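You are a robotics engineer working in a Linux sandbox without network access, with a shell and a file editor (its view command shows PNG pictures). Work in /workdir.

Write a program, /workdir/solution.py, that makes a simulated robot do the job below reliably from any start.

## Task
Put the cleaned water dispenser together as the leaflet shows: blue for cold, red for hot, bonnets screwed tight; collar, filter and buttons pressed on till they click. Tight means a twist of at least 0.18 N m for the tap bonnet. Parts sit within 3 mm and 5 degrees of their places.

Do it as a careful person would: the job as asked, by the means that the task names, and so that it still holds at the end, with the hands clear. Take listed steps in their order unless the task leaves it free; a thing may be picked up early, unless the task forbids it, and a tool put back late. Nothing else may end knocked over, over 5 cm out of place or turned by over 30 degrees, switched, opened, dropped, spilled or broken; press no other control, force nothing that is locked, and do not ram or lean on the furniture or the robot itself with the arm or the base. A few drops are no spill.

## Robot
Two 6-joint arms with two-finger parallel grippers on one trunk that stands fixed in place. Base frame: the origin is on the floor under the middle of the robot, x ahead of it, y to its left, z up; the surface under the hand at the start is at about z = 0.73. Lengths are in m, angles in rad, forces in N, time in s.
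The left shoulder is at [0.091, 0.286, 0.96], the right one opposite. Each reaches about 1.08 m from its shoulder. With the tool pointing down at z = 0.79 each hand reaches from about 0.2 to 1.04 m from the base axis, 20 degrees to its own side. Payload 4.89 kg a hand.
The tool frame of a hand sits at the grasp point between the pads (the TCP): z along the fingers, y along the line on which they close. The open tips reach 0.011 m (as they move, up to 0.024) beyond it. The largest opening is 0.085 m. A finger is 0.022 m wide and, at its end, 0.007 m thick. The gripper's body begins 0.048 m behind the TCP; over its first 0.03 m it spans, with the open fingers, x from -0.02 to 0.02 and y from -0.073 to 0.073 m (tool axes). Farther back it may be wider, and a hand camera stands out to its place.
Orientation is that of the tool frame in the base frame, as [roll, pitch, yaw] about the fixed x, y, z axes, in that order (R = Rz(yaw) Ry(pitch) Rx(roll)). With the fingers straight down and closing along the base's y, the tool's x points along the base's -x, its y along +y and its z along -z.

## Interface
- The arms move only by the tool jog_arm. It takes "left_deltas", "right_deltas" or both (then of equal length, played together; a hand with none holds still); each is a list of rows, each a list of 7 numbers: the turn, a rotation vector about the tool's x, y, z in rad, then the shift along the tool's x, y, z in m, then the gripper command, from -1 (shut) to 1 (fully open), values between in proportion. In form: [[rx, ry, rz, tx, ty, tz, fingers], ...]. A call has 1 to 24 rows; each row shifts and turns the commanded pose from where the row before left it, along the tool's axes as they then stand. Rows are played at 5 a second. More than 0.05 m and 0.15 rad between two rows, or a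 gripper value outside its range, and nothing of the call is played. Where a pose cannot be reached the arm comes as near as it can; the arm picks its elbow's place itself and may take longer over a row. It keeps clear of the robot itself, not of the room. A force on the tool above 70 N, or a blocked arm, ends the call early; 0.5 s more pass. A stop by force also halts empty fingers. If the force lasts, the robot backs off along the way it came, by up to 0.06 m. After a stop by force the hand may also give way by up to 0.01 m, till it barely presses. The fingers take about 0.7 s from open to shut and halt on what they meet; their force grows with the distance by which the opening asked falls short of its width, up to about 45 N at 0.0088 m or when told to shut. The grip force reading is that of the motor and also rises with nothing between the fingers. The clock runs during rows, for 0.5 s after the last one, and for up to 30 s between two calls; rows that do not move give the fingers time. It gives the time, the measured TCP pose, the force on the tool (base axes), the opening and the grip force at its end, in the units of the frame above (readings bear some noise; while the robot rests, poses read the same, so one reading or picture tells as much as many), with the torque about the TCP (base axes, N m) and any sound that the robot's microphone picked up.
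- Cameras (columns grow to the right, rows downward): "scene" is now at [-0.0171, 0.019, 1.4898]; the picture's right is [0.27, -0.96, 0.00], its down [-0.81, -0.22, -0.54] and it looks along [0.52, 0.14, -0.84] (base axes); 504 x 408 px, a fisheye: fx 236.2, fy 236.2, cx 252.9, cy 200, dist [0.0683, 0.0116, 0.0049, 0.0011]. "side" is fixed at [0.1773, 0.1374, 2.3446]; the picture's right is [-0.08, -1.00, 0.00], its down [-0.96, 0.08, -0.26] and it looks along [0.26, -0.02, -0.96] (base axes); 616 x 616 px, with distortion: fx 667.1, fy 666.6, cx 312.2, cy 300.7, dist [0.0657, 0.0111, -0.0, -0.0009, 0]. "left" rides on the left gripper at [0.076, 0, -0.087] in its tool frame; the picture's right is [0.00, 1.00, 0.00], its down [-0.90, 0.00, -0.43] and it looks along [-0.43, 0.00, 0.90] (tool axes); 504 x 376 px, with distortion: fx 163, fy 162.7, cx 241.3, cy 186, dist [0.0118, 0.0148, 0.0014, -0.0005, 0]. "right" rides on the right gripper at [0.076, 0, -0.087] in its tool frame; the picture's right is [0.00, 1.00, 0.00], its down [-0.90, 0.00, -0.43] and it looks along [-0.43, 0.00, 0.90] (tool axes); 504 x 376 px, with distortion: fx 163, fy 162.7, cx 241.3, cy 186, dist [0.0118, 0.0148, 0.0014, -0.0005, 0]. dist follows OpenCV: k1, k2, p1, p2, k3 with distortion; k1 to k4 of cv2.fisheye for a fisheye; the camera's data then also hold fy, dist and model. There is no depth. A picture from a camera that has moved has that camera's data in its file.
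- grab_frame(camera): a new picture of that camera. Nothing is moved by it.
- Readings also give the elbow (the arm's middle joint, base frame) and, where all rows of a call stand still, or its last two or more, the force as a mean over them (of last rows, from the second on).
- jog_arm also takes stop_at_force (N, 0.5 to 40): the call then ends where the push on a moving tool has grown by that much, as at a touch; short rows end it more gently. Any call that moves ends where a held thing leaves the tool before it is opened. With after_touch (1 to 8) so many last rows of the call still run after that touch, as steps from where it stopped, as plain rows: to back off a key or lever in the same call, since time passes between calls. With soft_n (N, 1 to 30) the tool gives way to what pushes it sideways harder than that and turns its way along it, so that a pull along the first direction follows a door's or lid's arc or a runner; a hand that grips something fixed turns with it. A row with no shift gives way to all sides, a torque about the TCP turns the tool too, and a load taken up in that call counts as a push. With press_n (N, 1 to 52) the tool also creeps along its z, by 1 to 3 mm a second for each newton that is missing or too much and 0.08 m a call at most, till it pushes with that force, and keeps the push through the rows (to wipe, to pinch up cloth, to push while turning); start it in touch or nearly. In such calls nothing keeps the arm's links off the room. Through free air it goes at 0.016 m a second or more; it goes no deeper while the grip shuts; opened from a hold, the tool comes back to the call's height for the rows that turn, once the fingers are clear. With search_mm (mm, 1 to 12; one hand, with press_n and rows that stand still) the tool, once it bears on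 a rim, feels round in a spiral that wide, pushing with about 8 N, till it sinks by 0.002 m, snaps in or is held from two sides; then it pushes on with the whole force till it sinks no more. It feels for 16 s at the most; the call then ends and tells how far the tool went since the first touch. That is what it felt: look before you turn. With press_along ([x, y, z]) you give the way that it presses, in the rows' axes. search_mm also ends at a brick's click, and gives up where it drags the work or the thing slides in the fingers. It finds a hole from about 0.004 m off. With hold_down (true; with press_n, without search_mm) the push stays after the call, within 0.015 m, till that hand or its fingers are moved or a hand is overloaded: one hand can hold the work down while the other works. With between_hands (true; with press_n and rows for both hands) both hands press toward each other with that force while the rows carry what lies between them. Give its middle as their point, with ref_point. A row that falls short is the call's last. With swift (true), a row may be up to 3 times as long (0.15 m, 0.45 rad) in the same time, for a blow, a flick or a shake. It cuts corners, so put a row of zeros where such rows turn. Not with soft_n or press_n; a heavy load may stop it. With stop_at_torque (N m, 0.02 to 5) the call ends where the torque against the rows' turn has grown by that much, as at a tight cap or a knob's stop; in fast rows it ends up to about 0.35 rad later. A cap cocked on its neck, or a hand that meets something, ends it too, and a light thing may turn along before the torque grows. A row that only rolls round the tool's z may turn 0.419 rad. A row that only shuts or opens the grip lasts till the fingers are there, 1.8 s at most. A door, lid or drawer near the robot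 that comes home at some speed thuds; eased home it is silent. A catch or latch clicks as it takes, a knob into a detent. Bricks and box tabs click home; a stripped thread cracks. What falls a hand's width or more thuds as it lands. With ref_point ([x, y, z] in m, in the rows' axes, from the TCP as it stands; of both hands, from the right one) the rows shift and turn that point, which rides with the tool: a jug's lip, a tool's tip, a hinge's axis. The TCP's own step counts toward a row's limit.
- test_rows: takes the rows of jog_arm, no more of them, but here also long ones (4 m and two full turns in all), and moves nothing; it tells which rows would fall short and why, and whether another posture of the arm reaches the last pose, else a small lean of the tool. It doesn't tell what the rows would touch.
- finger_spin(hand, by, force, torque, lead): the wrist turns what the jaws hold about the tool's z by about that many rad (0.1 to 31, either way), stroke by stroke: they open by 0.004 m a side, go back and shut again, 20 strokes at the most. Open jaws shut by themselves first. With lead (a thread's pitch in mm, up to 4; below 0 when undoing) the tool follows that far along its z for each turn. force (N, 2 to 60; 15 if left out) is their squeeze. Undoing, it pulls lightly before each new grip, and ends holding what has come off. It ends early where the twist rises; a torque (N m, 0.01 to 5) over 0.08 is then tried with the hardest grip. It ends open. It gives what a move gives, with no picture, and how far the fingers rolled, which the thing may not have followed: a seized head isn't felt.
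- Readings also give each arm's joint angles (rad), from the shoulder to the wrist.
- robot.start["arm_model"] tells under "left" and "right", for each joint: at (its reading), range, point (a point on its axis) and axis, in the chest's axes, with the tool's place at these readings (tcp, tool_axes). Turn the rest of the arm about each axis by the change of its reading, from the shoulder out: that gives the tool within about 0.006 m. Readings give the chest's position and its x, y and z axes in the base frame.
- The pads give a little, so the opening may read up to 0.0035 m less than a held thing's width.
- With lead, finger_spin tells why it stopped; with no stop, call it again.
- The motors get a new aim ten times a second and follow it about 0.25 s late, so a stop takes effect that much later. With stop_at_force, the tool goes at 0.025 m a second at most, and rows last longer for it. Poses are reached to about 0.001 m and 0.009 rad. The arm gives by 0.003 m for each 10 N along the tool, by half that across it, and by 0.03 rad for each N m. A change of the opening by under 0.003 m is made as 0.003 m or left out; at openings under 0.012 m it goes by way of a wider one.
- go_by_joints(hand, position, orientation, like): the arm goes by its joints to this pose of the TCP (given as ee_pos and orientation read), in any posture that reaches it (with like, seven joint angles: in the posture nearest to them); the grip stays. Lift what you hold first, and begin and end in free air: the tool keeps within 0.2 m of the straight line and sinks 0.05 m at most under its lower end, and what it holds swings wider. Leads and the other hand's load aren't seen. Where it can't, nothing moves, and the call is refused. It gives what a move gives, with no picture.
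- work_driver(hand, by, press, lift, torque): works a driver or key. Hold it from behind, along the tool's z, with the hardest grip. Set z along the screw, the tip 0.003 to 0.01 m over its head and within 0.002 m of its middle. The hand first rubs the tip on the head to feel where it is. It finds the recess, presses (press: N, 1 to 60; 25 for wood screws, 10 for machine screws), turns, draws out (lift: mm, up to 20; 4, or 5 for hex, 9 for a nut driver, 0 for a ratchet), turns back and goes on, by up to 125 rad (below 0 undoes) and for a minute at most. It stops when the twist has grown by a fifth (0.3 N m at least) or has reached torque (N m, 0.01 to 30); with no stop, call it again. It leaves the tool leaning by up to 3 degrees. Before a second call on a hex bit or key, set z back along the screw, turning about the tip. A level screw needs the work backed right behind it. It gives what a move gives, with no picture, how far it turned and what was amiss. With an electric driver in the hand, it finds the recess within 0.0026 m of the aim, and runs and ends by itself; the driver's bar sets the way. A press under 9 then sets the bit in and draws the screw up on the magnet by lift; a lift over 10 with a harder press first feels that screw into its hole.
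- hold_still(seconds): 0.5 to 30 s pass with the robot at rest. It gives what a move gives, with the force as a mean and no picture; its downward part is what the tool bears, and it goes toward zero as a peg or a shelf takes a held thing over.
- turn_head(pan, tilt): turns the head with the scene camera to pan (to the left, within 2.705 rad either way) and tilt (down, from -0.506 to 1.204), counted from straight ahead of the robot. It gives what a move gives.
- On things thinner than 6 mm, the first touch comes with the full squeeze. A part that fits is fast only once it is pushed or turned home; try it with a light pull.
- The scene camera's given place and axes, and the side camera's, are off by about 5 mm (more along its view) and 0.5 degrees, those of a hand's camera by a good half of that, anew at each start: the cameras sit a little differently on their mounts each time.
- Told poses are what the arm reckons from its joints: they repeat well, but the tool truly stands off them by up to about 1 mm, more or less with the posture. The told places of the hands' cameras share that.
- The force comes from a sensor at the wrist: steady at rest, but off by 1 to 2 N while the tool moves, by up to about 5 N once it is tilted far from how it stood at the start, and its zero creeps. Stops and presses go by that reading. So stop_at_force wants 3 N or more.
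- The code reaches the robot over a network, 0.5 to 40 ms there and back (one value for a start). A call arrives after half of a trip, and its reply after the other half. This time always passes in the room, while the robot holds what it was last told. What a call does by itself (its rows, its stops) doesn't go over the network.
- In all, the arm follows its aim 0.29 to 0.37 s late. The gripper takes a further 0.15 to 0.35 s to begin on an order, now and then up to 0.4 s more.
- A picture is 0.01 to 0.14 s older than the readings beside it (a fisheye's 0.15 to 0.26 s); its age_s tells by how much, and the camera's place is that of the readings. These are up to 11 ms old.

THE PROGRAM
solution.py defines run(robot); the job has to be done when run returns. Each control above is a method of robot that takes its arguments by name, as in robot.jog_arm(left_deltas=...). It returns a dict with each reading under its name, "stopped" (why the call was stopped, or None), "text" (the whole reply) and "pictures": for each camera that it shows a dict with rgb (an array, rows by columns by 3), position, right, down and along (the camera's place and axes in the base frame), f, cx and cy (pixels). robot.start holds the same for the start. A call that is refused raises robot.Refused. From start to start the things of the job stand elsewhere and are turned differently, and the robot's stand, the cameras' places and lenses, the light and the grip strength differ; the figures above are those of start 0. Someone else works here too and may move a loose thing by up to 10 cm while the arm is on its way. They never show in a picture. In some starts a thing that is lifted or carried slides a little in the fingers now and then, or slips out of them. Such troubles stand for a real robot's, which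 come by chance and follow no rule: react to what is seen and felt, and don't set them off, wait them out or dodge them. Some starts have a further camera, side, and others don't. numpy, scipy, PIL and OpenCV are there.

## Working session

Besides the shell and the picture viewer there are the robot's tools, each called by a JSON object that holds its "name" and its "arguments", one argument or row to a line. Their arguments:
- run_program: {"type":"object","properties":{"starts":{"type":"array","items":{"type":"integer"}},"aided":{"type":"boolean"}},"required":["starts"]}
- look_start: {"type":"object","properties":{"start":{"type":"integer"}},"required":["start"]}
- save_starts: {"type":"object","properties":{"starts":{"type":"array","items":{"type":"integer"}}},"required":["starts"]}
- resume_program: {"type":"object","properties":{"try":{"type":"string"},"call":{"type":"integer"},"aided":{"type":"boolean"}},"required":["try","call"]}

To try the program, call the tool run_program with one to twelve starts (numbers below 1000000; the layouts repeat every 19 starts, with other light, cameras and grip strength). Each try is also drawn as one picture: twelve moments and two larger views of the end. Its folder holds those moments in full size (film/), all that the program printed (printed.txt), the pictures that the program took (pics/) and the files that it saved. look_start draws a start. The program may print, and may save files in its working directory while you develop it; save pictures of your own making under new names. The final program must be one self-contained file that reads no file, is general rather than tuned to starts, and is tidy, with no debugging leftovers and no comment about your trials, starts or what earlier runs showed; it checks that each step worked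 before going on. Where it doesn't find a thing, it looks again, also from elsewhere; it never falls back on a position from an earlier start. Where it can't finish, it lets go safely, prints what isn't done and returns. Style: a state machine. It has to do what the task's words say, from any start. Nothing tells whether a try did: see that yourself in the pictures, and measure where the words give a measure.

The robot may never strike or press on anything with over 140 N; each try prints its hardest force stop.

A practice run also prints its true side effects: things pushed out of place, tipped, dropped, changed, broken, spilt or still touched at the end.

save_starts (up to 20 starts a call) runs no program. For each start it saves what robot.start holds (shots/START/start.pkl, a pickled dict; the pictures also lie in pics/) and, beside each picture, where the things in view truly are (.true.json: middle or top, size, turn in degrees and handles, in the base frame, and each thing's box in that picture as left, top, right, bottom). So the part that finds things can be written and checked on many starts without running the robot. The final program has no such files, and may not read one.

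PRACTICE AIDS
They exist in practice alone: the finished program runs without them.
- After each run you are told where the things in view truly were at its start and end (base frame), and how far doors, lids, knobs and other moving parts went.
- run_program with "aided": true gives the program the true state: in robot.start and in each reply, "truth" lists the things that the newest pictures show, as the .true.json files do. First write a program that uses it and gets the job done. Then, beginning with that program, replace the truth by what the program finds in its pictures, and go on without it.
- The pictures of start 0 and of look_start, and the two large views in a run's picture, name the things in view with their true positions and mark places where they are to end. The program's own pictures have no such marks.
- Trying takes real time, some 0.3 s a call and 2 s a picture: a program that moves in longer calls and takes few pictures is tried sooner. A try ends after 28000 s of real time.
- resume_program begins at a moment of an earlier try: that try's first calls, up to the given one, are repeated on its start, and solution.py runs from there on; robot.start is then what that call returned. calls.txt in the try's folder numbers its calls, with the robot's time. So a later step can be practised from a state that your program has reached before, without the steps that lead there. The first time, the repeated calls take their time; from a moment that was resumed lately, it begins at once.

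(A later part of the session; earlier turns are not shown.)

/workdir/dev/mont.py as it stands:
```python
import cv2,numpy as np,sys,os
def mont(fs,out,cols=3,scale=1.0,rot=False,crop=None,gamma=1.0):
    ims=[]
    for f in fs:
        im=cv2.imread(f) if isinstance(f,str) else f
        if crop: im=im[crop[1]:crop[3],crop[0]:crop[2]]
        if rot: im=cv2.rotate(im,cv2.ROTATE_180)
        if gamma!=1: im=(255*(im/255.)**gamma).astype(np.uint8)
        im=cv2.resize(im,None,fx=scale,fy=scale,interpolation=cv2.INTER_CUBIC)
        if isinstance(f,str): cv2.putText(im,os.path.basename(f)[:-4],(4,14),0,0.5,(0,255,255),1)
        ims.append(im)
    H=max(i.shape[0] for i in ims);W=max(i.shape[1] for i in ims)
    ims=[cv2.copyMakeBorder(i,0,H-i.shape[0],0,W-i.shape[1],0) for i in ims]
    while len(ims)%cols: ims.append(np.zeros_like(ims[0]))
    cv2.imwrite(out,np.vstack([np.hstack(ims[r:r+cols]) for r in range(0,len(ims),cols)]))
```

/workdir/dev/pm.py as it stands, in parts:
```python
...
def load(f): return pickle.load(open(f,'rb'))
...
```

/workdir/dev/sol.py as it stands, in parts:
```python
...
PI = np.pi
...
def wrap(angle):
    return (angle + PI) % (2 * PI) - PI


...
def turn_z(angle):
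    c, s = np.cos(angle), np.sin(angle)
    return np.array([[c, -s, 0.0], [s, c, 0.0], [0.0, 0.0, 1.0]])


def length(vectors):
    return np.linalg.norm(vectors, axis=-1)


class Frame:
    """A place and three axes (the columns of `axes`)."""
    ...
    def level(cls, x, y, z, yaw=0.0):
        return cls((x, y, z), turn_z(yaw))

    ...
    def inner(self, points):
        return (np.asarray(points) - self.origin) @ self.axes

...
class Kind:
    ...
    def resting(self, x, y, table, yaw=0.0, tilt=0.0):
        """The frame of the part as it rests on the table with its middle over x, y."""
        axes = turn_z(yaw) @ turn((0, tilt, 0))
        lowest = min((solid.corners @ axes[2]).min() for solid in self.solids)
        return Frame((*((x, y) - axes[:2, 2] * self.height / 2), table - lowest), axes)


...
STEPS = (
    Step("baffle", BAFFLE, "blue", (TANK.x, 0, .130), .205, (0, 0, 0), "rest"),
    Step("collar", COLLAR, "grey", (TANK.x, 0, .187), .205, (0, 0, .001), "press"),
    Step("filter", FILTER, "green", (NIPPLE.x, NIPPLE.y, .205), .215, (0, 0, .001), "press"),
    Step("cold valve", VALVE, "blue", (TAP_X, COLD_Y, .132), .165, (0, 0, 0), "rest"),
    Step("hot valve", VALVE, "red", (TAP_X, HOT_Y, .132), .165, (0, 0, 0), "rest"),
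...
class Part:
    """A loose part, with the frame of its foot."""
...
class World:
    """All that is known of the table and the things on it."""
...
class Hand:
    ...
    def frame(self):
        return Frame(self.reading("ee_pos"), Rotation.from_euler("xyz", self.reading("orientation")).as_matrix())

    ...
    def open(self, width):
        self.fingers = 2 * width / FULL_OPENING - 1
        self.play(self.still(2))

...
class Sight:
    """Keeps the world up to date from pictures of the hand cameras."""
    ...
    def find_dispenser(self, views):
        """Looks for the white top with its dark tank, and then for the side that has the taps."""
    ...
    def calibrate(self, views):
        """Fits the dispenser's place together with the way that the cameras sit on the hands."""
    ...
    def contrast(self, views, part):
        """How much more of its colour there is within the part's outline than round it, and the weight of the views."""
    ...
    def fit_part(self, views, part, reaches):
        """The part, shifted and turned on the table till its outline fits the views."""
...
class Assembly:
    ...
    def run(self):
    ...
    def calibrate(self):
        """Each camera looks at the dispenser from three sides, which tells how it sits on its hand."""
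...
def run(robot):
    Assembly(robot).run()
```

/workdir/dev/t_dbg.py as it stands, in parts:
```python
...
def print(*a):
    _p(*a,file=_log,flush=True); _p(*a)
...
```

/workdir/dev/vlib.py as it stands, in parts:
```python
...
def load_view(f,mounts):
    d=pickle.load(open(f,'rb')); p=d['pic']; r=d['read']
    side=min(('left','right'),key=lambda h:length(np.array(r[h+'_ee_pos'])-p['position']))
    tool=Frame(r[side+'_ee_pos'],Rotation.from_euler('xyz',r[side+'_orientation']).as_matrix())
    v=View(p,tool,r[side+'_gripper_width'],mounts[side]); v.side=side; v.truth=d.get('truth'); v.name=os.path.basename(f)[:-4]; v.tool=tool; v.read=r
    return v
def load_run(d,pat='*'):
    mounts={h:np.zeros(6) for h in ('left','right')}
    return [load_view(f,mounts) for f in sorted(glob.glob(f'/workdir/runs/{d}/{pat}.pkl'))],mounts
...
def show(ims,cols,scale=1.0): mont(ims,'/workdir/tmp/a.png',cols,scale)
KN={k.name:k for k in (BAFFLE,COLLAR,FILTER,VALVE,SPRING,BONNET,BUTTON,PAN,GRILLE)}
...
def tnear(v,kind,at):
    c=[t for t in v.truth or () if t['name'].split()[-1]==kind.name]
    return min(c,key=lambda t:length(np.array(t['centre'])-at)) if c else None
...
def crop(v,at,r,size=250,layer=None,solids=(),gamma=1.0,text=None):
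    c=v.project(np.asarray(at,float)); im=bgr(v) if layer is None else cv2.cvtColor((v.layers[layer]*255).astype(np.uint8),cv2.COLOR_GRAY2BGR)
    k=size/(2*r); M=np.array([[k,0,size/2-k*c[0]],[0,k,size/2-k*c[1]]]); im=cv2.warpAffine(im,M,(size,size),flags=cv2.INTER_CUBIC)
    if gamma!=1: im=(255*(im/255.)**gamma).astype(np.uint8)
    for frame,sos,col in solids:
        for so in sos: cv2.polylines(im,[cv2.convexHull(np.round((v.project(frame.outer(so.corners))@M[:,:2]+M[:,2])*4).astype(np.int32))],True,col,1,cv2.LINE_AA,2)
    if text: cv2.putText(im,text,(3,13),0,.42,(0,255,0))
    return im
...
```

```bash
cd /workdir; cat dev/t_dbg.py dev/vlib.py dev/build.py dev/lay.py; ls dev runs; du -sh runs; df -h /workdir | tail -1
```

```text
import pickle, time as _time
np.set_printoptions(precision=1,suppress=True,linewidth=170)
_p=print; _log=open('log.txt','w'); G=dict(truth=None,n=0,state='',job=None,t0=_time.process_time())
def print(*a):
    _p(*a,file=_log,flush=True); _p(*a)
def log(*a): _p(*a,file=_log,flush=True)
def _picture(self):
    r=self.link.robot.grab_frame(camera=self.side); p=r['pictures'][self.side]; G['truth']=r.get('truth'); G['n']+=1; job=G['job']
    if G['state']!='debug' or G.get('save'):
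        pickle.dump({'pic':p,'truth':G['truth'],'mounts':job.sight.mounts,'dispenser':job.world.dispenser and (job.world.dispenser.origin,job.world.dispenser.axes),
                 'held':job.held and (job.held.origin,job.held.axes),'fitted':len(job.world.fitted),'loose':[(q.kind.name,q.colour,q.frame.origin,q.frame.axes) for q in job.world.loose],
                 'read':{k:v for k,v in self.link.reply.items() if k not in('pictures','truth','arm_model')}},open(f"{G['n']:03d}_{G.get('save') or G['state']}_{job.step.kind.name}.pkl",'wb'))
    return p
Hand.picture=_picture
def _near(kind,at):
    c=[t for t in G['truth'] or () if t['name'].split()[-1]==kind.name]
    return min(c,key=lambda t:length(np.array(t['centre'])-at)) if c else None
def _dtruth():
    for t in G['truth'] or ():
        if 'dispenser' in t['name']:
            a=np.radians(t['yaw'])-PI/2; c=t['centre']; return Frame.level(c[0]-.045*np.cos(a),c[1]-.045*np.sin(a),0.73,a)
def _peek(job,save=None):
    st=G['state']; G['state']='debug'; G['save']=save; job.hand.picture(); G['state']=st; G['save']=None
def _dump(job,tag):
    w=job.world; F=lambda f:f and (f.origin,f.axes)
    pickle.dump(dict(field=w.clutter.field.astype(np.float16),tabletop=w.clutter.tabletop,sides=w.sides,dispenser=F(w.dispenser),fitted=len(w.fitted),loose=[(q.kind.name,q.colour,*F(q.frame)) for q in w.loose],
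       poses={s:h.pose for s,h in job.hands.items()},held=F(job.held),start={k:job.link.robot.start[k] for k in('arm_model','chest position')}),open(f"world_{G['n']:03d}_{tag}.pk",'wb'))
def DEBUG(tag,*a,job=None,part=None):
    job=G['job']=job or G['job']; aided='truth' in job.link.robot.start
    if tag=='state':
        last,G['state']=G['state'],a[0]; t=round(job.link.reply['time'])
        if last=='search':
            _dump(job,'search'); D=_dtruth()
            log('SEARCHED t',t,'views',len(job.views),'parts',len(job.world.loose),'D err',D and D.inner(job.world.dispenser.origin)*1e3,[f'{q.kind.name[:3]}{round(np.degrees(q.frame.tilt)) or ""} {q.score:.2f}' for q in job.world.loose],{s:m*1e3 for s,m in job.sight.mounts.items()})
        if a[0]=='approach': pl=job.plan; log(job.step.label,'t',t,'cpu',round(_time.process_time()-G['t0']),pl.side,'cost',round(pl.cost,1),'lean',round(np.degrees(pl.pick[4])),round(np.degrees(pl.place[4])),'SPOT' if pl.spot else '')
        if a[0]=='recover': _dump(job,'recover'); log('   at t',t,'D',job.world.dispenser and job.world.dispenser.inner(job.hand.pose[:3])*1e3,'w',job.hand.width,job.link.sounds[-1:])
    elif tag=='follow':
        t=_near(part.kind,part.middle)
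        log('   follow',*a[1:],'err',t and (part.middle-t['centre'])@job.hand.frame.axes*1e3,t and t['tilt'] or '')
    elif tag in('held','aligned'):
        if aided:
            _peek(job,tag); c=job.carried; t=_near(c.kind,c.middle); D=_dtruth()
            if t: log('  ',tag,'true-believed (tool)',(t['centre']-c.middle)@job.hand.frame.axes*1e3,'tilt',t['tilt'],'true off seat (D)',(D.inner(t['centre'])-job.step.seat-job.step.short)[:2]*1e3 if D and tag=='aligned' else '')
    elif tag=='done':
        if aided:
            _peek(job,tag); k=job.step.kind; at=job.world.seat(job.step).origin+k.height/2*UP; t=_near(k,at); D=_dtruth()
            log('   DONE',t and D and (D.inner(t['centre'])-job.step.seat-k.height/2*UP)*1e3,'tilt',t and t['tilt'],job.link.sounds[job.quiet:])
    elif tag=='no route':
        _dump(job,'noroute'); log('   no route',a[0],a[1]*1e3,a[2]*1e3)
    else: log('  ',tag,*a)
_call=Link.call; _T0=_time.time()
class Watchdog(BaseException): pass
def _guarded(self,control,**k):
    G['calls']=G.get('calls',0)+1
    if G['calls']>1800 or G.get('n',0)>500: raise Watchdog('too long')
    return _call(self,control,**k)
Link.call=_guarded
_run=run
def run(robot):
    try: _run(robot)
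    except Watchdog: print('WATCHDOG')
from sol import *
import pickle,glob,os,time,sys
from mont import mont
from lay import truth
np.set_printoptions(precision=2,suppress=True,linewidth=170)
def load_view(f,mounts):
    d=pickle.load(open(f,'rb')); p=d['pic']; r=d['read']
    side=min(('left','right'),key=lambda h:length(np.array(r[h+'_ee_pos'])-p['position']))
    tool=Frame(r[side+'_ee_pos'],Rotation.from_euler('xyz',r[side+'_orientation']).as_matrix())
    v=View(p,tool,r[side+'_gripper_width'],mounts[side]); v.side=side; v.truth=d.get('truth'); v.name=os.path.basename(f)[:-4]; v.tool=tool; v.read=r
    return v
def load_run(d,pat='*'):
    mounts={h:np.zeros(6) for h in ('left','right')}
    return [load_view(f,mounts) for f in sorted(glob.glob(f'/workdir/runs/{d}/{pat}.pkl'))],mounts
def bgr(v): return v.rgb[...,::-1].astype(np.uint8).copy()
def outline(im,mask,col):
    c,_=cv2.findContours((mask>0.5).astype(np.uint8),cv2.RETR_LIST,cv2.CHAIN_APPROX_NONE); cv2.drawContours(im,c,-1,col,1); return im
def show(ims,cols,scale=1.0): mont(ims,'/workdir/tmp/a.png',cols,scale)
KN={k.name:k for k in (BAFFLE,COLLAR,FILTER,VALVE,SPRING,BONNET,BUTTON,PAN,GRILLE)}
def load2(f):
    """view, world, sight as they were in the run"""
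    d=pickle.load(open(f,'rb')); v=load_view(f,d['mounts']); w=World(.73,None); w.dispenser=d['dispenser'] and Frame(*d['dispenser']); w.fitted=list(STEPS[:d['fitted']])
    w.loose=[Part(KN[n],c,Frame(o,a)) for n,c,o,a in d['loose']]; v.held=d['held'] and Frame(*d['held']); v.step=STEPS[min(d['fitted'],12)]
    S=Sight(w); S.mounts=d['mounts']; return v,w,S
def tnear(v,kind,at):
    c=[t for t in v.truth or () if t['name'].split()[-1]==kind.name]
    return min(c,key=lambda t:length(np.array(t['centre'])-at)) if c else None
def target(v,w):
    return min([p for p in w.loose if p.kind is v.step.kind and p.colour==v.step.colour],key=lambda p:length(p.middle-v.tool.origin))
def crop(v,at,r,size=250,layer=None,solids=(),gamma=1.0,text=None):
    c=v.project(np.asarray(at,float)); im=bgr(v) if layer is None else cv2.cvtColor((v.layers[layer]*255).astype(np.uint8),cv2.COLOR_GRAY2BGR)
    k=size/(2*r); M=np.array([[k,0,size/2-k*c[0]],[0,k,size/2-k*c[1]]]); im=cv2.warpAffine(im,M,(size,size),flags=cv2.INTER_CUBIC)
    if gamma!=1: im=(255*(im/255.)**gamma).astype(np.uint8)
    for frame,sos,col in solids:
        for so in sos: cv2.polylines(im,[cv2.convexHull(np.round((v.project(frame.outer(so.corners))@M[:,:2]+M[:,2])*4).astype(np.int32))],True,col,1,cv2.LINE_AA,2)
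    if text: cv2.putText(im,text,(3,13),0,.42,(0,255,0))
    return im
def load_world(f):
    d=pickle.load(open(f,'rb')); C=Clutter(.73); C.field=d['field'].astype(float); C.tabletop=d['tabletop']; F=lambda x:x and Frame(*x)
    w=World(.73,C,F(d['dispenser']),[Part(KN[n],c,Frame(o,a)) for n,c,o,a in d['loose']],list(STEPS[:d['fitted']]),d['sides'])
    P=Planner(w,{s:ArmModel(d['start']['arm_model'][s],d['start']['chest position']) for s in PARKING},PARKING); return w,P,d
import glob,sys
parts=sorted(glob.glob('/workdir/src/*.py'))
src=''.join(open(f).read() for f in parts)
extra=''.join(open(f).read() for f in sys.argv[1:])
open('/workdir/solution.py','w').write(src+('\n\n'+extra if extra else ''))
open('/workdir/dev/sol.py','w').write(src)
import json,glob,pickle,numpy as np
def truth(s):
    T={}
    for f in glob.glob(f'/workdir/shots/{s}/pics/*.true.json'):
        for t in json.load(open(f))['things']: T[(t['name'],tuple(t['centre']))]=t
    return list(T.values())
if __name__=='__main__':
    for s in range(19):
        T=truth(s); st=pickle.load(open(f'/workdir/shots/{s}/start.pkl','rb'))
        g=lambda n:[(t['centre'][:2],t['yaw']) for t in T if n in t['name']]
        print(s,len(T),'z',set(t['foot_top_z'][0] for t in T),'D',g('dispenser'),'L',g('leaflet'),'pan',g('pan'),'gr',g('grille'),np.round(st['left_ee_pos'],2),np.round(st['right_ee_pos'],2))
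dev:
ba0.py
build.py
lay.py
m1.py
m10.py
m2.py
m3.py
m4.py
m5.py
m6.py
m7.py
m8.py
m9.py
mont.py
offline.py
pm.py
sol.py
t_collect.py
t_dbg.py
t_lib.py
t_pan.py
t_rec.py
t_resume.py
t_truth.py
vis0.py
vlib.py
x_lib.py

runs:
002_start1
003_start0
004_start0
006_start0
007_start0
008_start0
009_start0
010_start0
011_start0
012_start0
013_start0
014_start0
014_start13
015_start0
016_start0
017_start0
018_start0
019_start1
019_start13
019_start2
019_start3
019_start6
019_start7
020_start10
020_start11
020_start2
020_start3
020_start4
020_start5
020_start8
020_start9
021_start0
021_start3
1.6G	runs
/dev/vda        252G  3.1G   79G   4% /
```

```bash
cd /workdir; head -c 7000 runs/021_start3/log.txt; echo; ls runs/021_start3 | head -100 | tr '\n' ' '; cat dev/m10.py
```

```text
SEARCHED t 117 views 18 parts 13 D err [ 1.7 -0.4  0. ] ['gri 0.89', 'col 0.85', 'baf 0.81', 'fil 0.77', 'but 0.76', 'but 0.76', 'pan 0.72', 'bon 0.70', 'bon 0.51', 'val 0.46', 'spr 0.45', 'spr 0.41', 'val 0.35'] {'left': array([-0.6,  1.5, -5.6, -1.1,  2.4,  0.2]), 'right': array([-0.3,  1.6,  0.8,  0.7, -4.4, -6. ])}
baffle t 134 cpu 12 right cost 1.2 lean 10 10 
   follow [-1.9 -1.6  0. ] 0.94 err [-1.5 -0.8 -0.3] 
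   follow [0.3 0.1 0. ] 0.71 err [-1.8 -0.7 -0.3] 
   held true-believed (tool) [1.8 0.1 0.3] tilt 0 true off seat (D) 
   dispenser [-0.   0.1  0. ] -0.01 221 1.0
   aligned true-believed (tool) [1.2 0.3 0.2] tilt 0 true off seat (D) [ 3. -1.]
   down -0.1 [ 0.2 -0.8  0.3]
   DONE [1. 0. 0.] tilt 0 []
collar t 207 cpu 13 left cost 0.1 lean 0 0 
   follow [-1.   0.8  0. ] 0.67 err [0.3 0.1 0. ] 
   follow [0.5 0.1 0. ] 0.5 err [-0.2  0.3  0. ] 
   held true-believed (tool) [ 0.2 -0.3 -0. ] tilt 0 true off seat (D) 
   dispenser [-1.2 -0.5  0. ] 0.02 236 0.96
   aligned true-believed (tool) [-0.2  0.1  0.1] tilt 0 true off seat (D) [-0. -1.]
   down 0.4 [-0.1  0.9  0.1]
   snap at 15
   DONE [-0.  0. -0.] tilt 0 ['heard: snap']
filter t 260 cpu 13 left cost 0.4 lean 0 0 
   follow [-1.3  0.5  0. ] 0.9 err [ 0.5 -0.  -0. ] 
   follow [0.5 0.3 0. ] 0.53 err [ 0.   0.2 -0. ] 
   held true-believed (tool) [-0.  -0.2  0. ] tilt 0 true off seat (D) 
   dispenser [ 0.2 -0.1  0. ] -0.0 201 0.92
   aligned true-believed (tool) [-0.5 -0.4  0.7] tilt 0 true off seat (D) [0. 0.]
   down 0.5 [0.  0.1 0.6]
   snap at 35
   DONE [ 0.  0. -0.] tilt 0 ['heard: snap']
cold valve t 336 cpu 14 right cost 1.7 lean -20 -20 
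   follow [-0.9  2.4  0. ] 0.74 err [-1.3 -1.4  0.5] 
   follow [-0.4  0.1  0. ] 0.86 err [-1.6 -1.   0.6] 
   held true-believed (tool) [ 1.6  0.6 -0.6] tilt 1 true off seat (D) 
   dispenser [0.7 0.3 0. ] 0.01 176 0.89
   aligned true-believed (tool) [ 1.7  0.4 -0.9] tilt 0 true off seat (D) [ 1. -2.]
   down 32.2 [-1.5  0.5  1.7]
   searched 0.1 [-1.2  0.2  4.1]
   DONE [0. 0. 0.] tilt 0 []
hot valve t 378 cpu 15 right cost 1.9 lean 20 20 
   follow [-0.3 -0.3  0. ] 0.77 err [-2.5  0.9 -0.9] 
   follow [ 0.  -0.1  0. ] 0.87 err [-2.6  0.9 -0.9] 
   held true-believed (tool) [3.2 0.  1.2] tilt 1 true off seat (D) 
   dispenser [0.3 0.1 0. ] -0.0 118 0.92
   aligned true-believed (tool) [ 1.6 -0.3  0.6] tilt 0 true off seat (D) [3. 0.]
   down 32.2 [ 0.1 -1.7 -1.9]
   searched -0.0 [-0.1 -2.2  2.2]
   DONE [0. 0. 0.] tilt 0 []
cold spring t 428 cpu 16 right cost 1.1 lean 10 10 
   follow [-1.9 -0.   0. ] 0.78 err [-0.7  1.5 -0.1] 
   follow [ 0.7 -0.6  0. ] 0.51 err [-1.4  2.1 -0.2] 
   held true-believed (tool) [1.  0.  0.2] tilt 0 true off seat (D) 
   dispenser [ 0.2 -0.   0. ] -0.01 97 0.94
   aligned true-believed (tool) [ 0.3 -0.1 -0.3] tilt 0 true off seat (D) [2. 0.]
   down 9.0 [-0.4 -0.7 -0.3]
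   searched -2.0 [4.2 1.6 3.4]
   DONE [-1. -1.  0.] tilt 0 []
hot spring t 498 cpu 17 right cost 1.8 lean 10 10 
   follow [-2.  -0.5  0. ] 0.66 err [0.7 0.9 0.1] 
   follow [0.2 0.1 0. ] 0.21 err [0.9 0.9 0.2] 
   held true-believed (tool) [-0.9 -0.9 -0.2] tilt 0 true off seat (D) 
   dispenser [ 0.2 -0.4  0. ] -0.04 133 0.76
   aligned true-believed (tool) [-1.  -0.7  0. ] tilt 0 true off seat (D) [1. 1.]
   down 1.0 [ 0.  -0.9 -0.5]
   DONE [ 1. -0.  0.] tilt 0 []
cold bonnet t 557 cpu 18 left cost 3.8 lean 30 30 
   follow [-1.6 -0.2  0. ] 0.9 err [0.2 0.7 0.1] 
   follow [0.  0.2 0. ] 0.87 err [0.  0.8 0. ] 
   held true-believed (tool) [-0.5  0.4 -0.3] tilt 0 true off seat (D) 
   dispenser [-0.1 -0.   0. ] 0.0 90 0.39
   aligned true-believed (tool) [-1.  -0.  -0.9] tilt 1 true off seat (D) [1. 0.]
   down -0.1 [-2.1  0.1 -0.6]

001_survey_baffle.pkl 002_survey_baffle.pkl 003_survey_baffle.pkl 004_survey_baffle.pkl 005_survey_baffle.pkl 006_survey_baffle.pkl 007_survey_baffle.pkl 008_survey_baffle.pkl 009_survey_baffle.pkl 010_survey_baffle.pkl 011_survey_baffle.pkl 012_survey_baffle.pkl 013_calibrate_baffle.pkl 014_calibrate_baffle.pkl 015_calibrate_baffle.pkl 016_calibrate_baffle.pkl 017_calibrate_baffle.pkl 018_calibrate_baffle.pkl 019_grasp_baffle.pkl 020_grasp_baffle.pkl 021_held_baffle.pkl 022_align_baffle.pkl 023_aligned_baffle.pkl 024_done_baffle.pkl 025_grasp_collar.pkl 026_grasp_collar.pkl 027_held_collar.pkl 028_align_collar.pkl 029_aligned_collar.pkl 030_done_collar.pkl 031_grasp_filter.pkl 032_grasp_filter.pkl 033_held_filter.pkl 034_align_filter.pkl 035_aligned_filter.pkl 036_done_filter.pkl 037_grasp_valve.pkl 038_grasp_valve.pkl 039_held_valve.pkl 040_align_valve.pkl 041_aligned_valve.pkl 042_done_valve.pkl 043_grasp_valve.pkl 044_grasp_valve.pkl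 045_held_valve.pkl 046_align_valve.pkl 047_aligned_valve.pkl 048_done_valve.pkl 049_grasp_spring.pkl 050_grasp_spring.pkl 051_held_spring.pkl 052_align_spring.pkl 053_aligned_spring.pkl 054_done_spring.pkl 055_grasp_spring.pkl 056_grasp_spring.pkl 057_held_spring.pkl 058_align_spring.pkl 059_aligned_spring.pkl 060_done_spring.pkl 061_grasp_bonnet.pkl 062_grasp_bonnet.pkl 063_held_bonnet.pkl 064_align_bonnet.pkl 065_aligned_bonnet.pkl calls.txt film film.png log.txt pics printed.txt solution.py world_018_search.pk from vlib import *
w,P,d=load_world(glob.glob('../runs/021_start3/world*search.pk')[0])
for s in range(19):
    t=[t for t in truth(s) if 'dispenser' in t['name']][0]; a=np.radians(t['yaw'])-PI/2; c=t['centre']; w.dispenser=Frame.level(c[0]-.045*np.cos(a),c[1]-.045*np.sin(a),0.73,a)
    if s not in (0,3,4,5,13): continue
    w.loose=[]; w.clutter.field[:]=1
    for k in (7,8):
        w.fitted=list(STEPS[:k]); print(s,STEPS[k].label,w.seat(STEPS[k]).origin)
        for side in P.arms:
            out=[]
            for lean in (-20,-10,0,10,20,30):
                g=upright_grasp(.036,.004,np.radians(lean)); poses=holding_poses(w.seat(STEPS[k]).origin-.002*UP,YAWS,g)
                free=P.examine(side,poses,leaving_width(BONNET))[0]
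                out.append(f"{lean}:"+''.join('#' if f>=.003 else '+' if f>=0 else '.' if f>-1 else ' ' for f in free))
            print('  ',side[0],' '.join(out[:3])); print('    ',' '.join(out[3:]))
```

```bash
cd /workdir; cat runs/021_start0/log.txt | cut -c1-220 | head -150
```

```text
SEARCHED t 108 views 18 parts 13 D err [-0.4 -0.1  0. ] ['col 0.91', 'gri 0.90', 'baf 0.88', 'but90 0.84', 'pan 0.83', 'but 0.82', 'fil 0.82', 'val 0.69', 'bon 0.67', 'val 0.62', 'spr 0.51', 'bon 0.51', 'spr 0.46'] {'lef
baffle t 108 cpu 12 left cost 0.7 lean 0 0 
   follow [-0.4  2.3  0. ] 0.97 err [0.9 0.6 0. ] 
   follow [0.1 0.  0. ] 0.93 err [0.8 0.6 0. ] 
   held true-believed (tool) [-0.8 -0.7 -0. ] tilt 1 true off seat (D) 
   dispenser [ 0.2 -0.3  0. ] -0.01 298 0.98
   aligned true-believed (tool) [-1.  -0.5 -0.1] tilt 1 true off seat (D) [-1.  0.]
   down 0.2 [0.6 0.  0.9]
   DONE [-0.  0.  0.] tilt 0 []
collar t 167 cpu 12 right cost 0.1 lean 0 0 
   follow [ 0.5 -0.   0. ] 0.84 err [-0.4 -0.1  0. ] 
   follow [0.4 0.3 0. ] 0.56 err [-0.8  0.2  0. ] 
   held true-believed (tool) [ 0.8 -1.  -0. ] tilt 0 true off seat (D) 
   dispenser [-0.4  0.4  0. ] 0.05 243 0.98
   aligned true-believed (tool) [-0.3 -0.1  0.4] tilt 0 true off seat (D) [-1.  0.]
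   down 0.5 [-0.4 -0.4  1.6]
   snap at 15
   DONE [-0.  0. -0.] tilt 0 ['heard: snap']
filter t 221 cpu 13 right cost 0.3 lean 0 0 
   follow [-0.3 -0.   0. ] 0.92 err [-0.1 -0.3  0. ] 
   follow [ 0.2 -0.1  0. ] 0.75 err [-0.2 -0.4 -0. ] 
   held true-believed (tool) [-0.1 -0.7 -0. ] tilt 0 true off seat (D) 
   dispenser [0.2 0.  0. ] 0.02 237 0.99
   aligned true-believed (tool) [-0.7 -0.2  0.1] tilt 0 true off seat (D) [-2.  0.]
   down 8.5 [-0.5  0.   0.1]
   searched 0.4 [ 0.  -0.6  0.7]
   snap at 44
   DONE [-0.  0. -0.] tilt 0 ['heard: snap']
cold valve t 295 cpu 14 left cost 0.2 lean 0 0 
   follow [1.4 0.1 0. ] 0.73 err [-1.5 -0.2  0. ] 
   follow [0.8 0.4 0. ] 0.71 err [-2.2  0.3  0. ] 
   held true-believed (tool) [ 2.2 -0.4 -0. ] tilt 0 true off seat (D) 
   dispenser [ 0.  -0.3  0. ] -0.02 115 0.96
   aligned true-believed (tool) [ 2.7 -0.2 -0.5] tilt 0 true off seat (D) [ 2. -0.]
   down 15.1 [ 1.3  0.  -0.9]
   searched -0.3 [2.7 0.5 0.5]
   DONE [ 1. -0.  0.] tilt 0 []
hot valve t 363 cpu 15 right cost 0.3 lean 0 0 
   follow [ 1.2 -0.5  0. ] 0.72 err [-1.5 -0.2  0. ] 
   follow [ 0.7 -0.1  0. ] 0.7 err [-2.3 -0.3  0. ] 
   held true-believed (tool) [ 2.3 -0.6 -0. ] tilt 0 true off seat (D) 
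   dispenser [-0.1  0.   0. ] 0.0 117 0.94
   aligned true-believed (tool) [ 2.5 -0.8 -0.9] tilt 1 true off seat (D) [2. 1.]
   down 29.4 [3.1 0.5 1.3]
   searched -0.2 [ 0.8 -0.2  0.6]
   DONE [ 1. -0.  0.] tilt 0 []
cold spring t 419 cpu 16 left cost 0.6 lean 0 0 
   follow [0.6 0.5 0. ] 0.72 err [-0.9  0.2 -0. ] 
   follow [ 0.  -0.4  0. ] 0.47 err [-1.  -0.2 -0. ] 
   held true-believed (tool) [ 1.  -0.2 -0. ] tilt 0 true off seat (D) 
   dispenser [ 0.2 -0.1  0. ] -0.01 128 0.93
   aligned true-believed (tool) [ 0.5 -0.4 -0. ] tilt 0 true off seat (D) [ 0. -0.]
   down -1.1 [0.2 0.1 0.5]
   DONE [ 1. -0.  0.] tilt 0 []
hot spring t 456 cpu 17 left cost 0.7 lean 0 0 
   follow [ 1.3 -0.1  0. ] 0.83 err [-1.1  0.1 -0. ] 
   follow [0.1 0.4 0. ] 0.75 err [-1.2  0.5  0. ] 
   held true-believed (tool) [ 1.2 -0.4 -0. ] tilt 0 true off seat (D) 
   dispenser [-0.2 -0.2  0. ] -0.02 134 0.87
   aligned true-believed (tool) [ 1.7 -0.5 -0.4] tilt 0 true off seat (D) [ 1. -0.]
   down 0.9 [0.2 0.1 0.5]
   DONE [ 1. -1.  0.] tilt 0 []
cold bonnet t 509 cpu 18 right cost 1.0 lean 0 0 
   follow [0. 0. 0.] 0.0 err [ 95.6 -17.6  -0.8] 
cold bonnet: the part is no longer where it was
   at t 519 D [-170.9  102.5   90.6] w 0.0563 ['heard: snap']
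   no route right [ 400.1 -399.5 1220.4    6.6   -4. ] [ 320. -500. 1120.    0. -150.]
   no route right [ 400.1 -399.5 1220.4    6.6   -4. ] [ 560. -500. 1120.    0.    0.]
   no route right [ 400.1 -399.5 1220.4    6.6   -4. ] [ 810. -500. 1120. 2600.    0.]
   no route left [ 401.4  399.7 1219.6    1.6    0. ] [ 320.  500. 1120.    0. -150.]
   dispenser [0.2 0.2 0. ] 0.01 848 0.89
SEARCHED t 574 views 8 parts 6 D err [-0.3 -0.3  0. ] ['gri 0.89', 'pan 0.87', 'but90 0.83', 'but 0.76', 'bon 0.61', 'bon 0.54'] {'left': array([ 2.6,  0.4,  1.1,  2.5,  1.6, -1.8]), 'right': array([ 0.7, -0.8, -2.6,  0.
cold bonnet t 574 cpu 22 left cost 0.9 lean 0 0 
   follow [-0.6  0.5  0. ] 0.91 err [-0.7  0.6  0. ] 
   follow [-0.1  0.1  0. ] 0.85 err [-0.6  0.7 -0. ] 
   held true-believed (tool) [-0.3  0.4 -0. ] tilt 0 true off seat (D) 
   dispenser [ 0.1 -0.1  0. ] -0.02 153 0.87
   aligned true-believed (tool) [ 0.3  0.4 -0.5] tilt 1 true off seat (D) [ 0. -1.]
   down -0.1 [0.  0.5 0.8]
   tight 0.35 after 19.1 stroke 1.2
   DONE [ 0.  -1.   0.5] tilt 0 []
hot bonnet t 805 cpu 24 right cost 1.2 lean -10 -10 
   follow [-0.9 -0.9  0. ] 0.79 err [ 0.3 -0.  -0. ] 
   follow [-0.1 -0.2  0. ] 0.68 err [ 0.5 -0.1 -0.1] 
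   held true-believed (tool) [ 0.3  0.2 -0. ] tilt 0 true off seat (D) 
   dispenser [-0.2 -0.   0. ] -0.0 78 0.82
   aligned true-believed (tool) [-0.2 -0.9  0.1] tilt 0 true off seat (D) [-1. -0.]
   down 0.0 [ 1.3 -0.3  0.4]
   tight 0.5 after 19.2 stroke 1.6
   DONE [ 0.  -0.   0.5] tilt 0 []
cold button t 1054 cpu 30 left cost 2.0 lean 0 0 SPOT
   follow [-0.6 -0.3  0. ] 0.71 err [ 1.3  0.6 -3.9] 
   follow [-2.   0.1  0. ] 0.62 err [ 3.3  0.6 -3.9] 
   held true-believed (tool) [-3.3 -0.8  3.9] tilt 0 true off seat (D) 
cold button t 1085 cpu 33 left cost 2.3 lean -30 60 SPOT
   follow [-0.8 -0.5  0. ] 0.52 err [ 0.6 -0.9 -4.9] 
   follow [ 0.7 -0.5  0. ] 0.38 err [-0.1 -0.2 -4.5] 
   held true-believed (tool) [ 0.1 -0.5  4.5] tilt 0 true off seat (D) 
cold button t 1125 cpu 34 left cost 0.3 lean 0 0 
   follow [ 2.3 -2.6  0. ] 0.28 err [-2.9  1.8  4. ] 90
   follow [ 0.7 -0.4  0. ] 0.22 err [-3.6  1.3  4. ] 90
cold button: the fingers closed to 15.7 mm
   at t 1148 D [  13.6 -247.    26.8] w 0.0157 ['heard: snap']
   no route left [601.8 347.5 756.9   7.6   0. ] [ 400.  400. 1220.    0.    0.]
cold button: the left hand is hemmed in
   at t 1160 D [  13.6 -246.9   47.1] w 0.0281 ['heard: snap']
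   no route left [  850.3   320.7  1119.3 -2596.6    -1. ] [  800.    50.  1120. -2600.     0.]
   no route right [ 850.  -319.4 1120.  2605.6   -2. ] [ 800.  -50. 1120. 2600.    0.]
   dispenser [0.2 0.2 0. ] 0.01 985 0.9
SEARCHED t 1224 views 10 parts 4 D err [-0.3 -0.3  0. ] ['gri 0.90', 'but 0.85', 'pan 0.82', 'but90 0.71'] {'left': array([ 2.6,  0.4,  1.1,  2.5,  1.6, -1.8]), 'right': array([ 0.7, -0.8, -2.6,  0.8,  0.2,  0.5])}
cold button t 1242 cpu 56 left cost 2.5 lean 0 0 SPOT
   follow [-0.8  1.1  0. ] 0.9 err [-1.1  0.8  0.1] 90
   follow [-0.1  0.   0. ] 0.84 err [-1.2  1.   0.1] 90
   held true-believed (tool) [ 2.1 -0.5 -0.1] tilt 90 true off seat (D) 
cold button t 1300 cpu 59 right cost 2.3 lean -30 60 SPOT
   follow [-6.4  1.3  0. ] 0.94 err [ 0.5 -0.6 -0.2] 90
   follow [-0.1  0.6  0. ] 0.95 err [ 0.  -0.2  0.1] 90
   held true-believed (tool) [ 0.7  0.1 -0.5] tilt 90 true off seat (D) 
cold button t 1342 cpu 60 right cost 0.3 lean 0 0 
   follow [ 1.8 -0.9  0. ] 0.8 err [-2.2  0.1 -0. ] 180
   follow [-0.2  0.1  0. ] 0.87 err [-2.   0.2  0. ] 180
   held true-believed (tool) [ 2.  -0.1 -0. ] tilt 180 true off seat (D) 
   dispenser [-0.1  0.   0. ] 0.0 58 1.0
   aligned true-believed (tool) [ 1.4 -0.7 -0. ] tilt 180 true off seat (D) [1. 1.]
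   down 8.0 [ 0.1 -0.4  1.2]
   searched 7.6 [0.5 0.2 1.3]
cold button: it stops 8 mm too high
   at t 1405 D [143.7 -31.7 216.7] w 0.0248 ['heard: snap']
   dispenser [0.1 0.1 0. ] -0.0 1038 0.88
SEARCHED t 1487 views 12 parts 4 D err [-0.2 -0.1  0. ] ['gri 0.91', 'pan 0.86', 'but 0.84', 'but 0.83'] {'left': array([ 2.6,  0.4,  1.1,  2.5,  1.6, -1.8]), 'right': array([ 0.7, -0.8, -2.6,  0.8,  0.2,  0.5])}
cold button t 1497 cpu 67 right cost 0.3 lean 0 0 
   follow [1.2 0.2 0. ] 0.85 err [-2.6 -0.6 -0. ] 180
   follow [-0.6 -0.1  0. ] 0.79 err [-2.1 -0.7 -0. ] 180
   held true-believed (tool) [ 2.1 -0.9  0. ] tilt 180 true off seat (D) 
   dispenser [ 0. -0.  0.] 0.0 57 1.0
   aligned true-believed (tool) [ 1.  -0.2  0.2] tilt 180 true off seat (D) [ 1. -0.]
   down 7.8 [ 0.3 -0.6  0.6]
   searched 8.0 [-0.3 -0.4  1. ]
cold button: it stops 8 mm too high
   at t 1557 D [141.5 -35.2 217.4] w 0.0248 ['heard: snap']
   no route right [ 398.9 -398.5 1220.9   -6.6    2. ] [ 320. -500. 1120.    0. -150.]
   no route right [ 398.9 -398.5 1220.9   -6.6    2. ] [ 560. -500. 1120.    0.    0.]
   no route right [ 398.9 -398.5 1220.9   -6.6    2. ] [ 810. -500. 1120. 2600.    0.]
   no route left [ 399.4  400.3 1219.2   -0.6   -2. ] [ 320.  500. 1120.    0. -150.]
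   dispenser [ 0.1 -0.   0. ] 0.01 649 0.93
SEARCHED t 1627 views 8 parts 4 D err [-0.2 -0.2  0. ] ['gri 0.88', 'pan 0.86', 'but90 0.79', 'but 0.77'] {'left': array([ 2.6,  0.4,  1.1,  2.5,  1.6, -1.8]), 'right': array([ 0.7, -0.8, -2.6,  0.8,  0.2,  0.5])}
cold button t 1627 cpu 74 left cost 3.1 lean -40 50 SPOT
   follow [-2.  -0.1  0. ] 0.58 err [-2.   0.2 -3.4] 180
   follow [1.2 1.1 0. ] 0.42 err [-3.3  0.7 -2.4] 180
   held true-believed (tool) [2.6 0.5 3. ] tilt 180 true off seat (D) 
```

```bash
cd /workdir; for d in runs/019* runs/020* runs/021*; do echo $d $(ls $d/*.pkl 2>/dev/null| sed 's/.*\/[0-9]*_//; s/_.*//' | sort | uniq -c | tr -s ' \n' ' '); done; cd dev; python - <<'E'
import pickle,glob
for r in ('019_start1','020_start2','021_start0'):
    f=sorted(glob.glob(f'../runs/{r}/*.pkl'))[-1]; print(f,list(pickle.load(open(f,'rb'))))
E
cat m8.py m9.py | head -80
```

```text
runs/019_start1 13 aligned 13 carried 13 done 13 down 1 dropped 1 left 13 lifted 29 look 4 ontop 3 searched 14 shut 1 slid 8 survey.pkl
runs/019_start13 1 aligned 1 carried 1 down 1 lifted 2 look 1 shut 8 survey.pkl
runs/019_start2 12 aligned 13 carried 12 done 12 down 4 dropped 1 left 13 lifted 34 look 4 ontop 2 searched 13 shut 8 survey.pkl
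runs/019_start3 12 aligned 13 carried 12 done 12 down 3 dropped 1 left 16 lifted 32 look 4 ontop 1 searched 16 shut 1 slid 8 survey.pkl
runs/019_start6 12 aligned 12 carried 11 done 12 down 3 dropped 1 left 14 lifted 28 look 4 ontop 1 searched 14 shut 1 slid 8 survey.pkl
runs/019_start7 13 aligned 13 carried 13 done 13 down 1 left 13 lifted 28 look 4 ontop 2 searched 13 shut 1 slid 8 survey.pkl
runs/020_start10 10 calib 12 survey
runs/020_start11 9 calib 12 survey
runs/020_start2 10 calib 12 survey
runs/020_start3 6 calib 12 survey
runs/020_start4 3 calib 12 survey
runs/020_start5 8 calib 12 survey
runs/020_start8 10 calib 12 survey
runs/020_start9 10 calib 12 survey
runs/021_start0 19 align 19 aligned 6 calibrate 13 done 59 grasp 27 held 110 survey
runs/021_start3 8 align 8 aligned 6 calibrate 7 done 16 grasp 8 held 12 survey
../runs/019_start1/126_done_grille.pkl ['pic', 'truth', 'read']
../runs/020_start2/022_calib_left.pkl ['pic', 'truth', 'read']
../runs/021_start0/253_done_grille.pkl ['pic', 'truth', 'mounts', 'dispenser', 'held', 'fitted', 'loose', 'read']
from m7 import *
ims=[]
for s in (8,3,10):
    V,w,S=setup(s); T=truth(s)
    for n in ('bonnet','pan'):
        t=[t for t in T if n in t['name']][0]
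        vs=sorted([v for v in V if sample(v.clear,v.project(np.array([t['centre']])))[0]>.9 and w.in_line_of_sight(v.camera.origin,np.array([t['centre']]))[0]],key=lambda v:length(v.camera.origin-t['centre']))
        for v in vs[:6:2]:
            c=v.project(np.array(t['centre'])); r=20 if n=='bonnet' else 50
            for im in (bgr(v),cv2.cvtColor((v.layers['dark']*255).astype(np.uint8),cv2.COLOR_GRAY2BGR)):
                ims.append(cv2.resize(cv2.getRectSubPix(im,(2*r,2*r),tuple(map(float,c))),(200,200),interpolation=cv2.INTER_NEAREST))
            print(s,n,v.side,cv2.getRectSubPix(bgr(v),(5,5),tuple(map(float,c+(3,0)))).mean((0,1)),np.median(bgr(v)[v.layers['wood']>.9],axis=0))
show(ims,6)
from m7 import *
ims=[]
for s in (4,5,8,9):
    V,w,S=setup(s); F=S.find_parts(V)
    far=sorted([q for q in F if min(length(q.middle-p.middle)-p.kind.radius for p in w.loose)>.02],key=lambda q:-q.score)[:1]
    for q in far+[min(w.loose,key=lambda p:p.score)]:
        print(q.kind.name,q.frame.tilt,q.score,w.dispenser.inner(q.middle),S.contrast(V,q))
        for v in sorted(V,key=lambda v:-S.contrast([v],q)[1])[:3]:
            c=v.project(q.middle); r=25; im=cv2.resize(cv2.getRectSubPix(bgr(v),(2*r,2*r),tuple(map(float,c))),(250,250),interpolation=cv2.INTER_NEAREST)
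            for so in q.kind.solids: cv2.polylines(im,[cv2.convexHull(np.round((v.project(q.frame.outer(so.corners))-c+r)*5).astype(np.int32))],True,(0,255,255))
            cv2.putText(im,'%.2f w%.2f'%S.contrast([v],q),(3,14),0,.5,(0,255,0)); ims.append(im)
show(ims,6)
st=pickle.load(open('../shots/0/start.pkl','rb')); A=ArmModel(st['arm_model']['left'],st['chest position'])
for y in (.4,.13):
  for z in (1.08,1.12):
    for lean in (0,.15):
        xs=np.arange(.6,1,.005); P=np.array([[x,y,z,-2.7,lean] for x in xs]); e=A.solve(P)['ease']; i=np.flatnonzero(e>.1); print(y,z,lean,xs[i[-1]] if len(i) else None, tool_frame(P[i[-1]]).outer((.076,0,-.087)) if len(i) else '')
```

```bash
cd /workdir; python dev/build.py dev/t_dbg.py; ls runs/019_start1 | head -30 | tr '\n' ' '; cd dev; cat > ds.py <<'E'
# dataset of close looks with truth -> tmp/looks.pk
from vlib import *
def dframe(T):
    for t in T or ():
        if 'dispenser' in t['name']:
            a=np.radians(t['yaw'])-PI/2; c=t['centre']; return Frame.level(c[0]-.045*np.cos(a),c[1]-.045*np.sin(a),0.73,a)
if __name__=='__main__':
    out=[]
    for r in ('019_start1','019_start2','019_start3','019_start6','019_start7'):
        V,m=load_run(r,'*survey'); w=World(.73,None); S=Sight(w); S.mounts=m
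        V+=[load_view(f,m) for f in sorted(glob.glob(f'/workdir/runs/{r}/*aligned*.pkl')) if 'baffle' not in f and 'collar' not in f][:5]
        S.find_dispenser(V[:8]); ok=S.calibrate(V); print(r,ok,dframe(V[2].truth or V[1].truth) and dframe(V[2].truth or V[1].truth).inner(w.dispenser.origin)*1e3,{k:v*1e3 for k,v in m.items()})
        for f in sorted(glob.glob(f'/workdir/runs/{r}/*look*.pkl')): out.append((f,{k:v.copy() for k,v in m.items()},(w.dispenser.origin,w.dispenser.axes)))
    for f in sorted(glob.glob('/workdir/runs/021*/*grasp*.pkl')):
        d=pickle.load(open(f,'rb')); out.append((f,d['mounts'],d['dispenser']))
    pickle.dump(out,open('../tmp/looks.pk','wb')); print(len(out))
E
python ds.py; python - <<'E'
import pickle,glob
d=pickle.load(open(sorted(glob.glob('/workdir/runs/019_start1/*look*'))[0],'rb')); print(d['truth'][:3])
E
```

```text
001_survey.pkl 002_survey.pkl 003_survey.pkl 004_survey.pkl 005_survey.pkl 006_survey.pkl 007_survey.pkl 008_survey.pkl 009_look_baffle.pkl 010_look_baffle.pkl 011_shut_baffle.pkl 012_lifted_baffle.pkl 013_carried_baffle.pkl 014_aligned_baffle.pkl 015_down_baffle.pkl 016_done_baffle.pkl 017_look_collar.pkl 018_look_collar.pkl 019_shut_collar.pkl 020_lifted_collar.pkl 021_carried_collar.pkl 022_aligned_collar.pkl 023_down_collar.pkl 024_ontop_collar.pkl 025_done_collar.pkl 026_look_filter.pkl 027_look_filter.pkl 028_shut_filter.pkl 029_lifted_filter.pkl 030_carried_filter.pkl 019_start1 True None {'left': array([-0.14,  0.42, -2.37, -0.13, -2.43, -7.57]), 'right': array([-0.04,  1.52, -5.42, -0.27, -1.94,  3.35])}
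019_start2 True None {'left': array([-2.16, -1.68, -1.92, -1.79, -0.52, -1.06]), 'right': array([ 2.67,  3.24, -2.55, -5.52, -0.54,  3.13])}
019_start3 True [ 1.83 -0.07  0.  ] {'left': array([-0.39,  0.43, -5.66, -1.75,  3.15, -2.36]), 'right': array([-0.63,  1.64,  0.8 ,  0.77, -2.53, -5.42])}
019_start6 True [0.94 0.35 0.  ] {'left': array([-0.78, -1.21, -6.93, -0.13,  0.21, -3.6 ]), 'right': array([-0.4 ,  2.85, -1.49, -1.35,  1.68, -1.24])}
019_start7 True None {'left': array([ 0.17, -1.29, -2.42,  1.3 ,  2.03, -1.98]), 'right': array([-0.04,  0.34,  4.49,  1.54, -4.58, -7.5 ])}
226
[{'name': 'tank baffle', 'centre': [0.64, 0.402, 0.756], 'size': [0.1, 0.1, 0.052], 'yaw': -85.0, 'tilt': 0, 'foot_top_z': [0.73, 0.782]}, {'name': 'tap valve', 'centre': [0.716, -0.095, 0.759], 'size': [0.018, 0.018, 0.058], 'yaw': -179.0, 'tilt': 0, 'foot_top_z': [0.73, 0.788]}, {'name': 'tap spring', 'centre': [0.456, 0.172, 0.742], 'size': [0.014, 0.014, 0.024], 'yaw': 43.0, 'tilt': 0, 'foot_top_z': [0.73, 0.754]}]
```

```bash
cd /workdir/dev; cat > m11.py <<'E'
from vlib import *
import sol
def looks():
    out=[]
    for f,m,D in pickle.load(open('../tmp/looks.pk','rb')):
        v=load_view(f,m); name=f[:-4].split('_')[-1]; k=KN[name]
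        t=tnear(v,k,v.tool.origin)
        if not t or length(np.array(t['centre'][:2])-v.tool.origin[:2])>.08: continue
        w=World(.73,None); w.dispenser=Frame(*D); S=Sight(w); S.mounts=m
        cols={s.colour for s in STEPS if s.kind is k}; c=np.array([t['centre']])
        if t['tilt'] not in (0,1,180): continue
        yaw=np.radians(t['yaw'])+(PI/2 if k.oblong and t['size'][0]>t['size'][1] else 0)
        ps=[Part(k,col,k.resting(*t['centre'][:2],.73,yaw,0)) for col in cols]
        p=max(ps,key=lambda p:S.contrast([v],p)[0]); v.run=f.split('/')[-2]; v.t=t
        v.h=v.tool.origin[2]-.73; v.lean=np.degrees(np.arctan2(v.tool.axes[2,0],-v.tool.axes[2,2]))
        out.append((v,S,p))
    for (a,_,p),(b,_,q) in zip(out,out[1:]+out[:1]): a.low=not(a.run==b.run and p.kind is q.kind and a.h>b.h+.03)
    return out
def evaluate(L,kinds=None,verbose=False,reaches=(8,4,2,2)):
    for k in KN.values():
        if kinds and k.name not in kinds: continue
        for low in (False,True):
            E=[];sc=[]
            for v,S,p in L:
                if p.kind.name==k.name and v.low==low:
                    q=Part(getattr(sol,k.name.upper()),p.colour,Frame(p.frame.origin+(.001,-.001,0),p.frame.axes)); f=S.fit_part([v],q,reaches)
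                    e=(f.middle-p.middle)@turn_z(v.tool.yaw+PI)*1e3*(1,-1,1); E.append(e[:2]); sc.append(f.score)
                    if verbose: print('    ',v.run,v.name,round(v.lean),e[:2],round(f.score,2),round(np.degrees(wrap(f.frame.yaw-p.frame.yaw)),1))
            E=np.array(E); print(k.name,'low ' if low else 'high',len(E),'mean',E.mean(0),'sd',E.std(0),'max',np.abs(E).max(0),'score min/med',np.round([min(sc),np.median(sc)],2))
if __name__=='__main__':
    L=looks(); evaluate(L)
    ims=[]
    for n in ('valve','spring','pan','grille'):
        for v,S,p in [x for x in L if x[2].kind.name==n and x[0].low][::2 if n in('pan','grille') else 3][:5]:
            at=p.frame.origin if n=='valve' else p.middle
            ims.append(crop(v,at,25 if n in('valve','spring') else 110,300,solids=[(p.frame,p.kind.solids,(0,255,255))],text=f'{v.run[4:]} lean {v.lean:.0f}'))
        ims+=[ims[-1]*0]*(-len(ims)%5)
    show(ims,5)
E
python m11.py
```

```text
baffle high 7 mean [ 0.69 -0.19] sd [1.41 1.35] max [2.24 2.88] score min/med [0.93 0.96]
baffle low  7 mean [ 0.38 -0.16] sd [1.41 1.33] max [1.97 2.7 ] score min/med [0.66 0.7 ]
collar high 8 mean [ 0.74 -0.38] sd [0.67 1.32] max [2.14 3.27] score min/med [0.58 0.75]
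collar low  8 mean [ 0.27 -0.18] sd [0.69 1.36] max [1.7  3.14] score min/med [0.48 0.52]
filter high 7 mean [ 1.07 -0.19] sd [0.76 1.62] max [2.03 3.49] score min/med [0.7  0.84]
filter low  7 mean [ 0.38 -0.07] sd [0.5  1.62] max [1.14 3.4 ] score min/med [0.53 0.53]
valve high 14 mean [-0.91 -0.74] sd [1.17 1.57] max [3.5  3.96] score min/med [0.62 0.74]
valve low  14 mean [-1.66 -0.66] sd [0.97 1.53] max [3.56 3.78] score min/med [0.55 0.69]
spring high 14 mean [ 0.07 -0.15] sd [1.06 1.53] max [2.36 3.41] score min/med [0.4  0.71]
spring low  14 mean [0.01 0.05] sd [1.17 1.54] max [2.33 3.17] score min/med [0.2  0.51]
bonnet high 15 mean [ 1.44 -0.08] sd [1.29 1.26] max [3.59 3.32] score min/med [0.71 0.83]
bonnet low  15 mean [ 1.63 -0.01] sd [1.38 1.33] max [4.35 3.41] score min/med [0.41 0.69]
button high 17 mean [-0.08 -0.39] sd [1.67 1.51] max [3.37 4.05] score min/med [0.8  0.91]
button low  17 mean [ 0.09 -0.17] sd [2.19 1.48] max [6.08 3.8 ] score min/med [0.61 0.82]
pan high 15 mean [ 2.25 -0.14] sd [2.11 1.75] max [6.67 4.42] score min/med [0.4  0.63]
pan low  16 mean [ 1.45 -0.54] sd [1.42 2.61] max [4.76 6.46] score min/med [0.   0.46]
grille high 9 mean [0.81 0.15] sd [1.32 1.27] max [2.49 3.12] score min/med [0.75 0.91]
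grille low  9 mean [0.36 0.47] sd [0.93 1.22] max [1.93 3.21] score min/med [0.   0.87]
```

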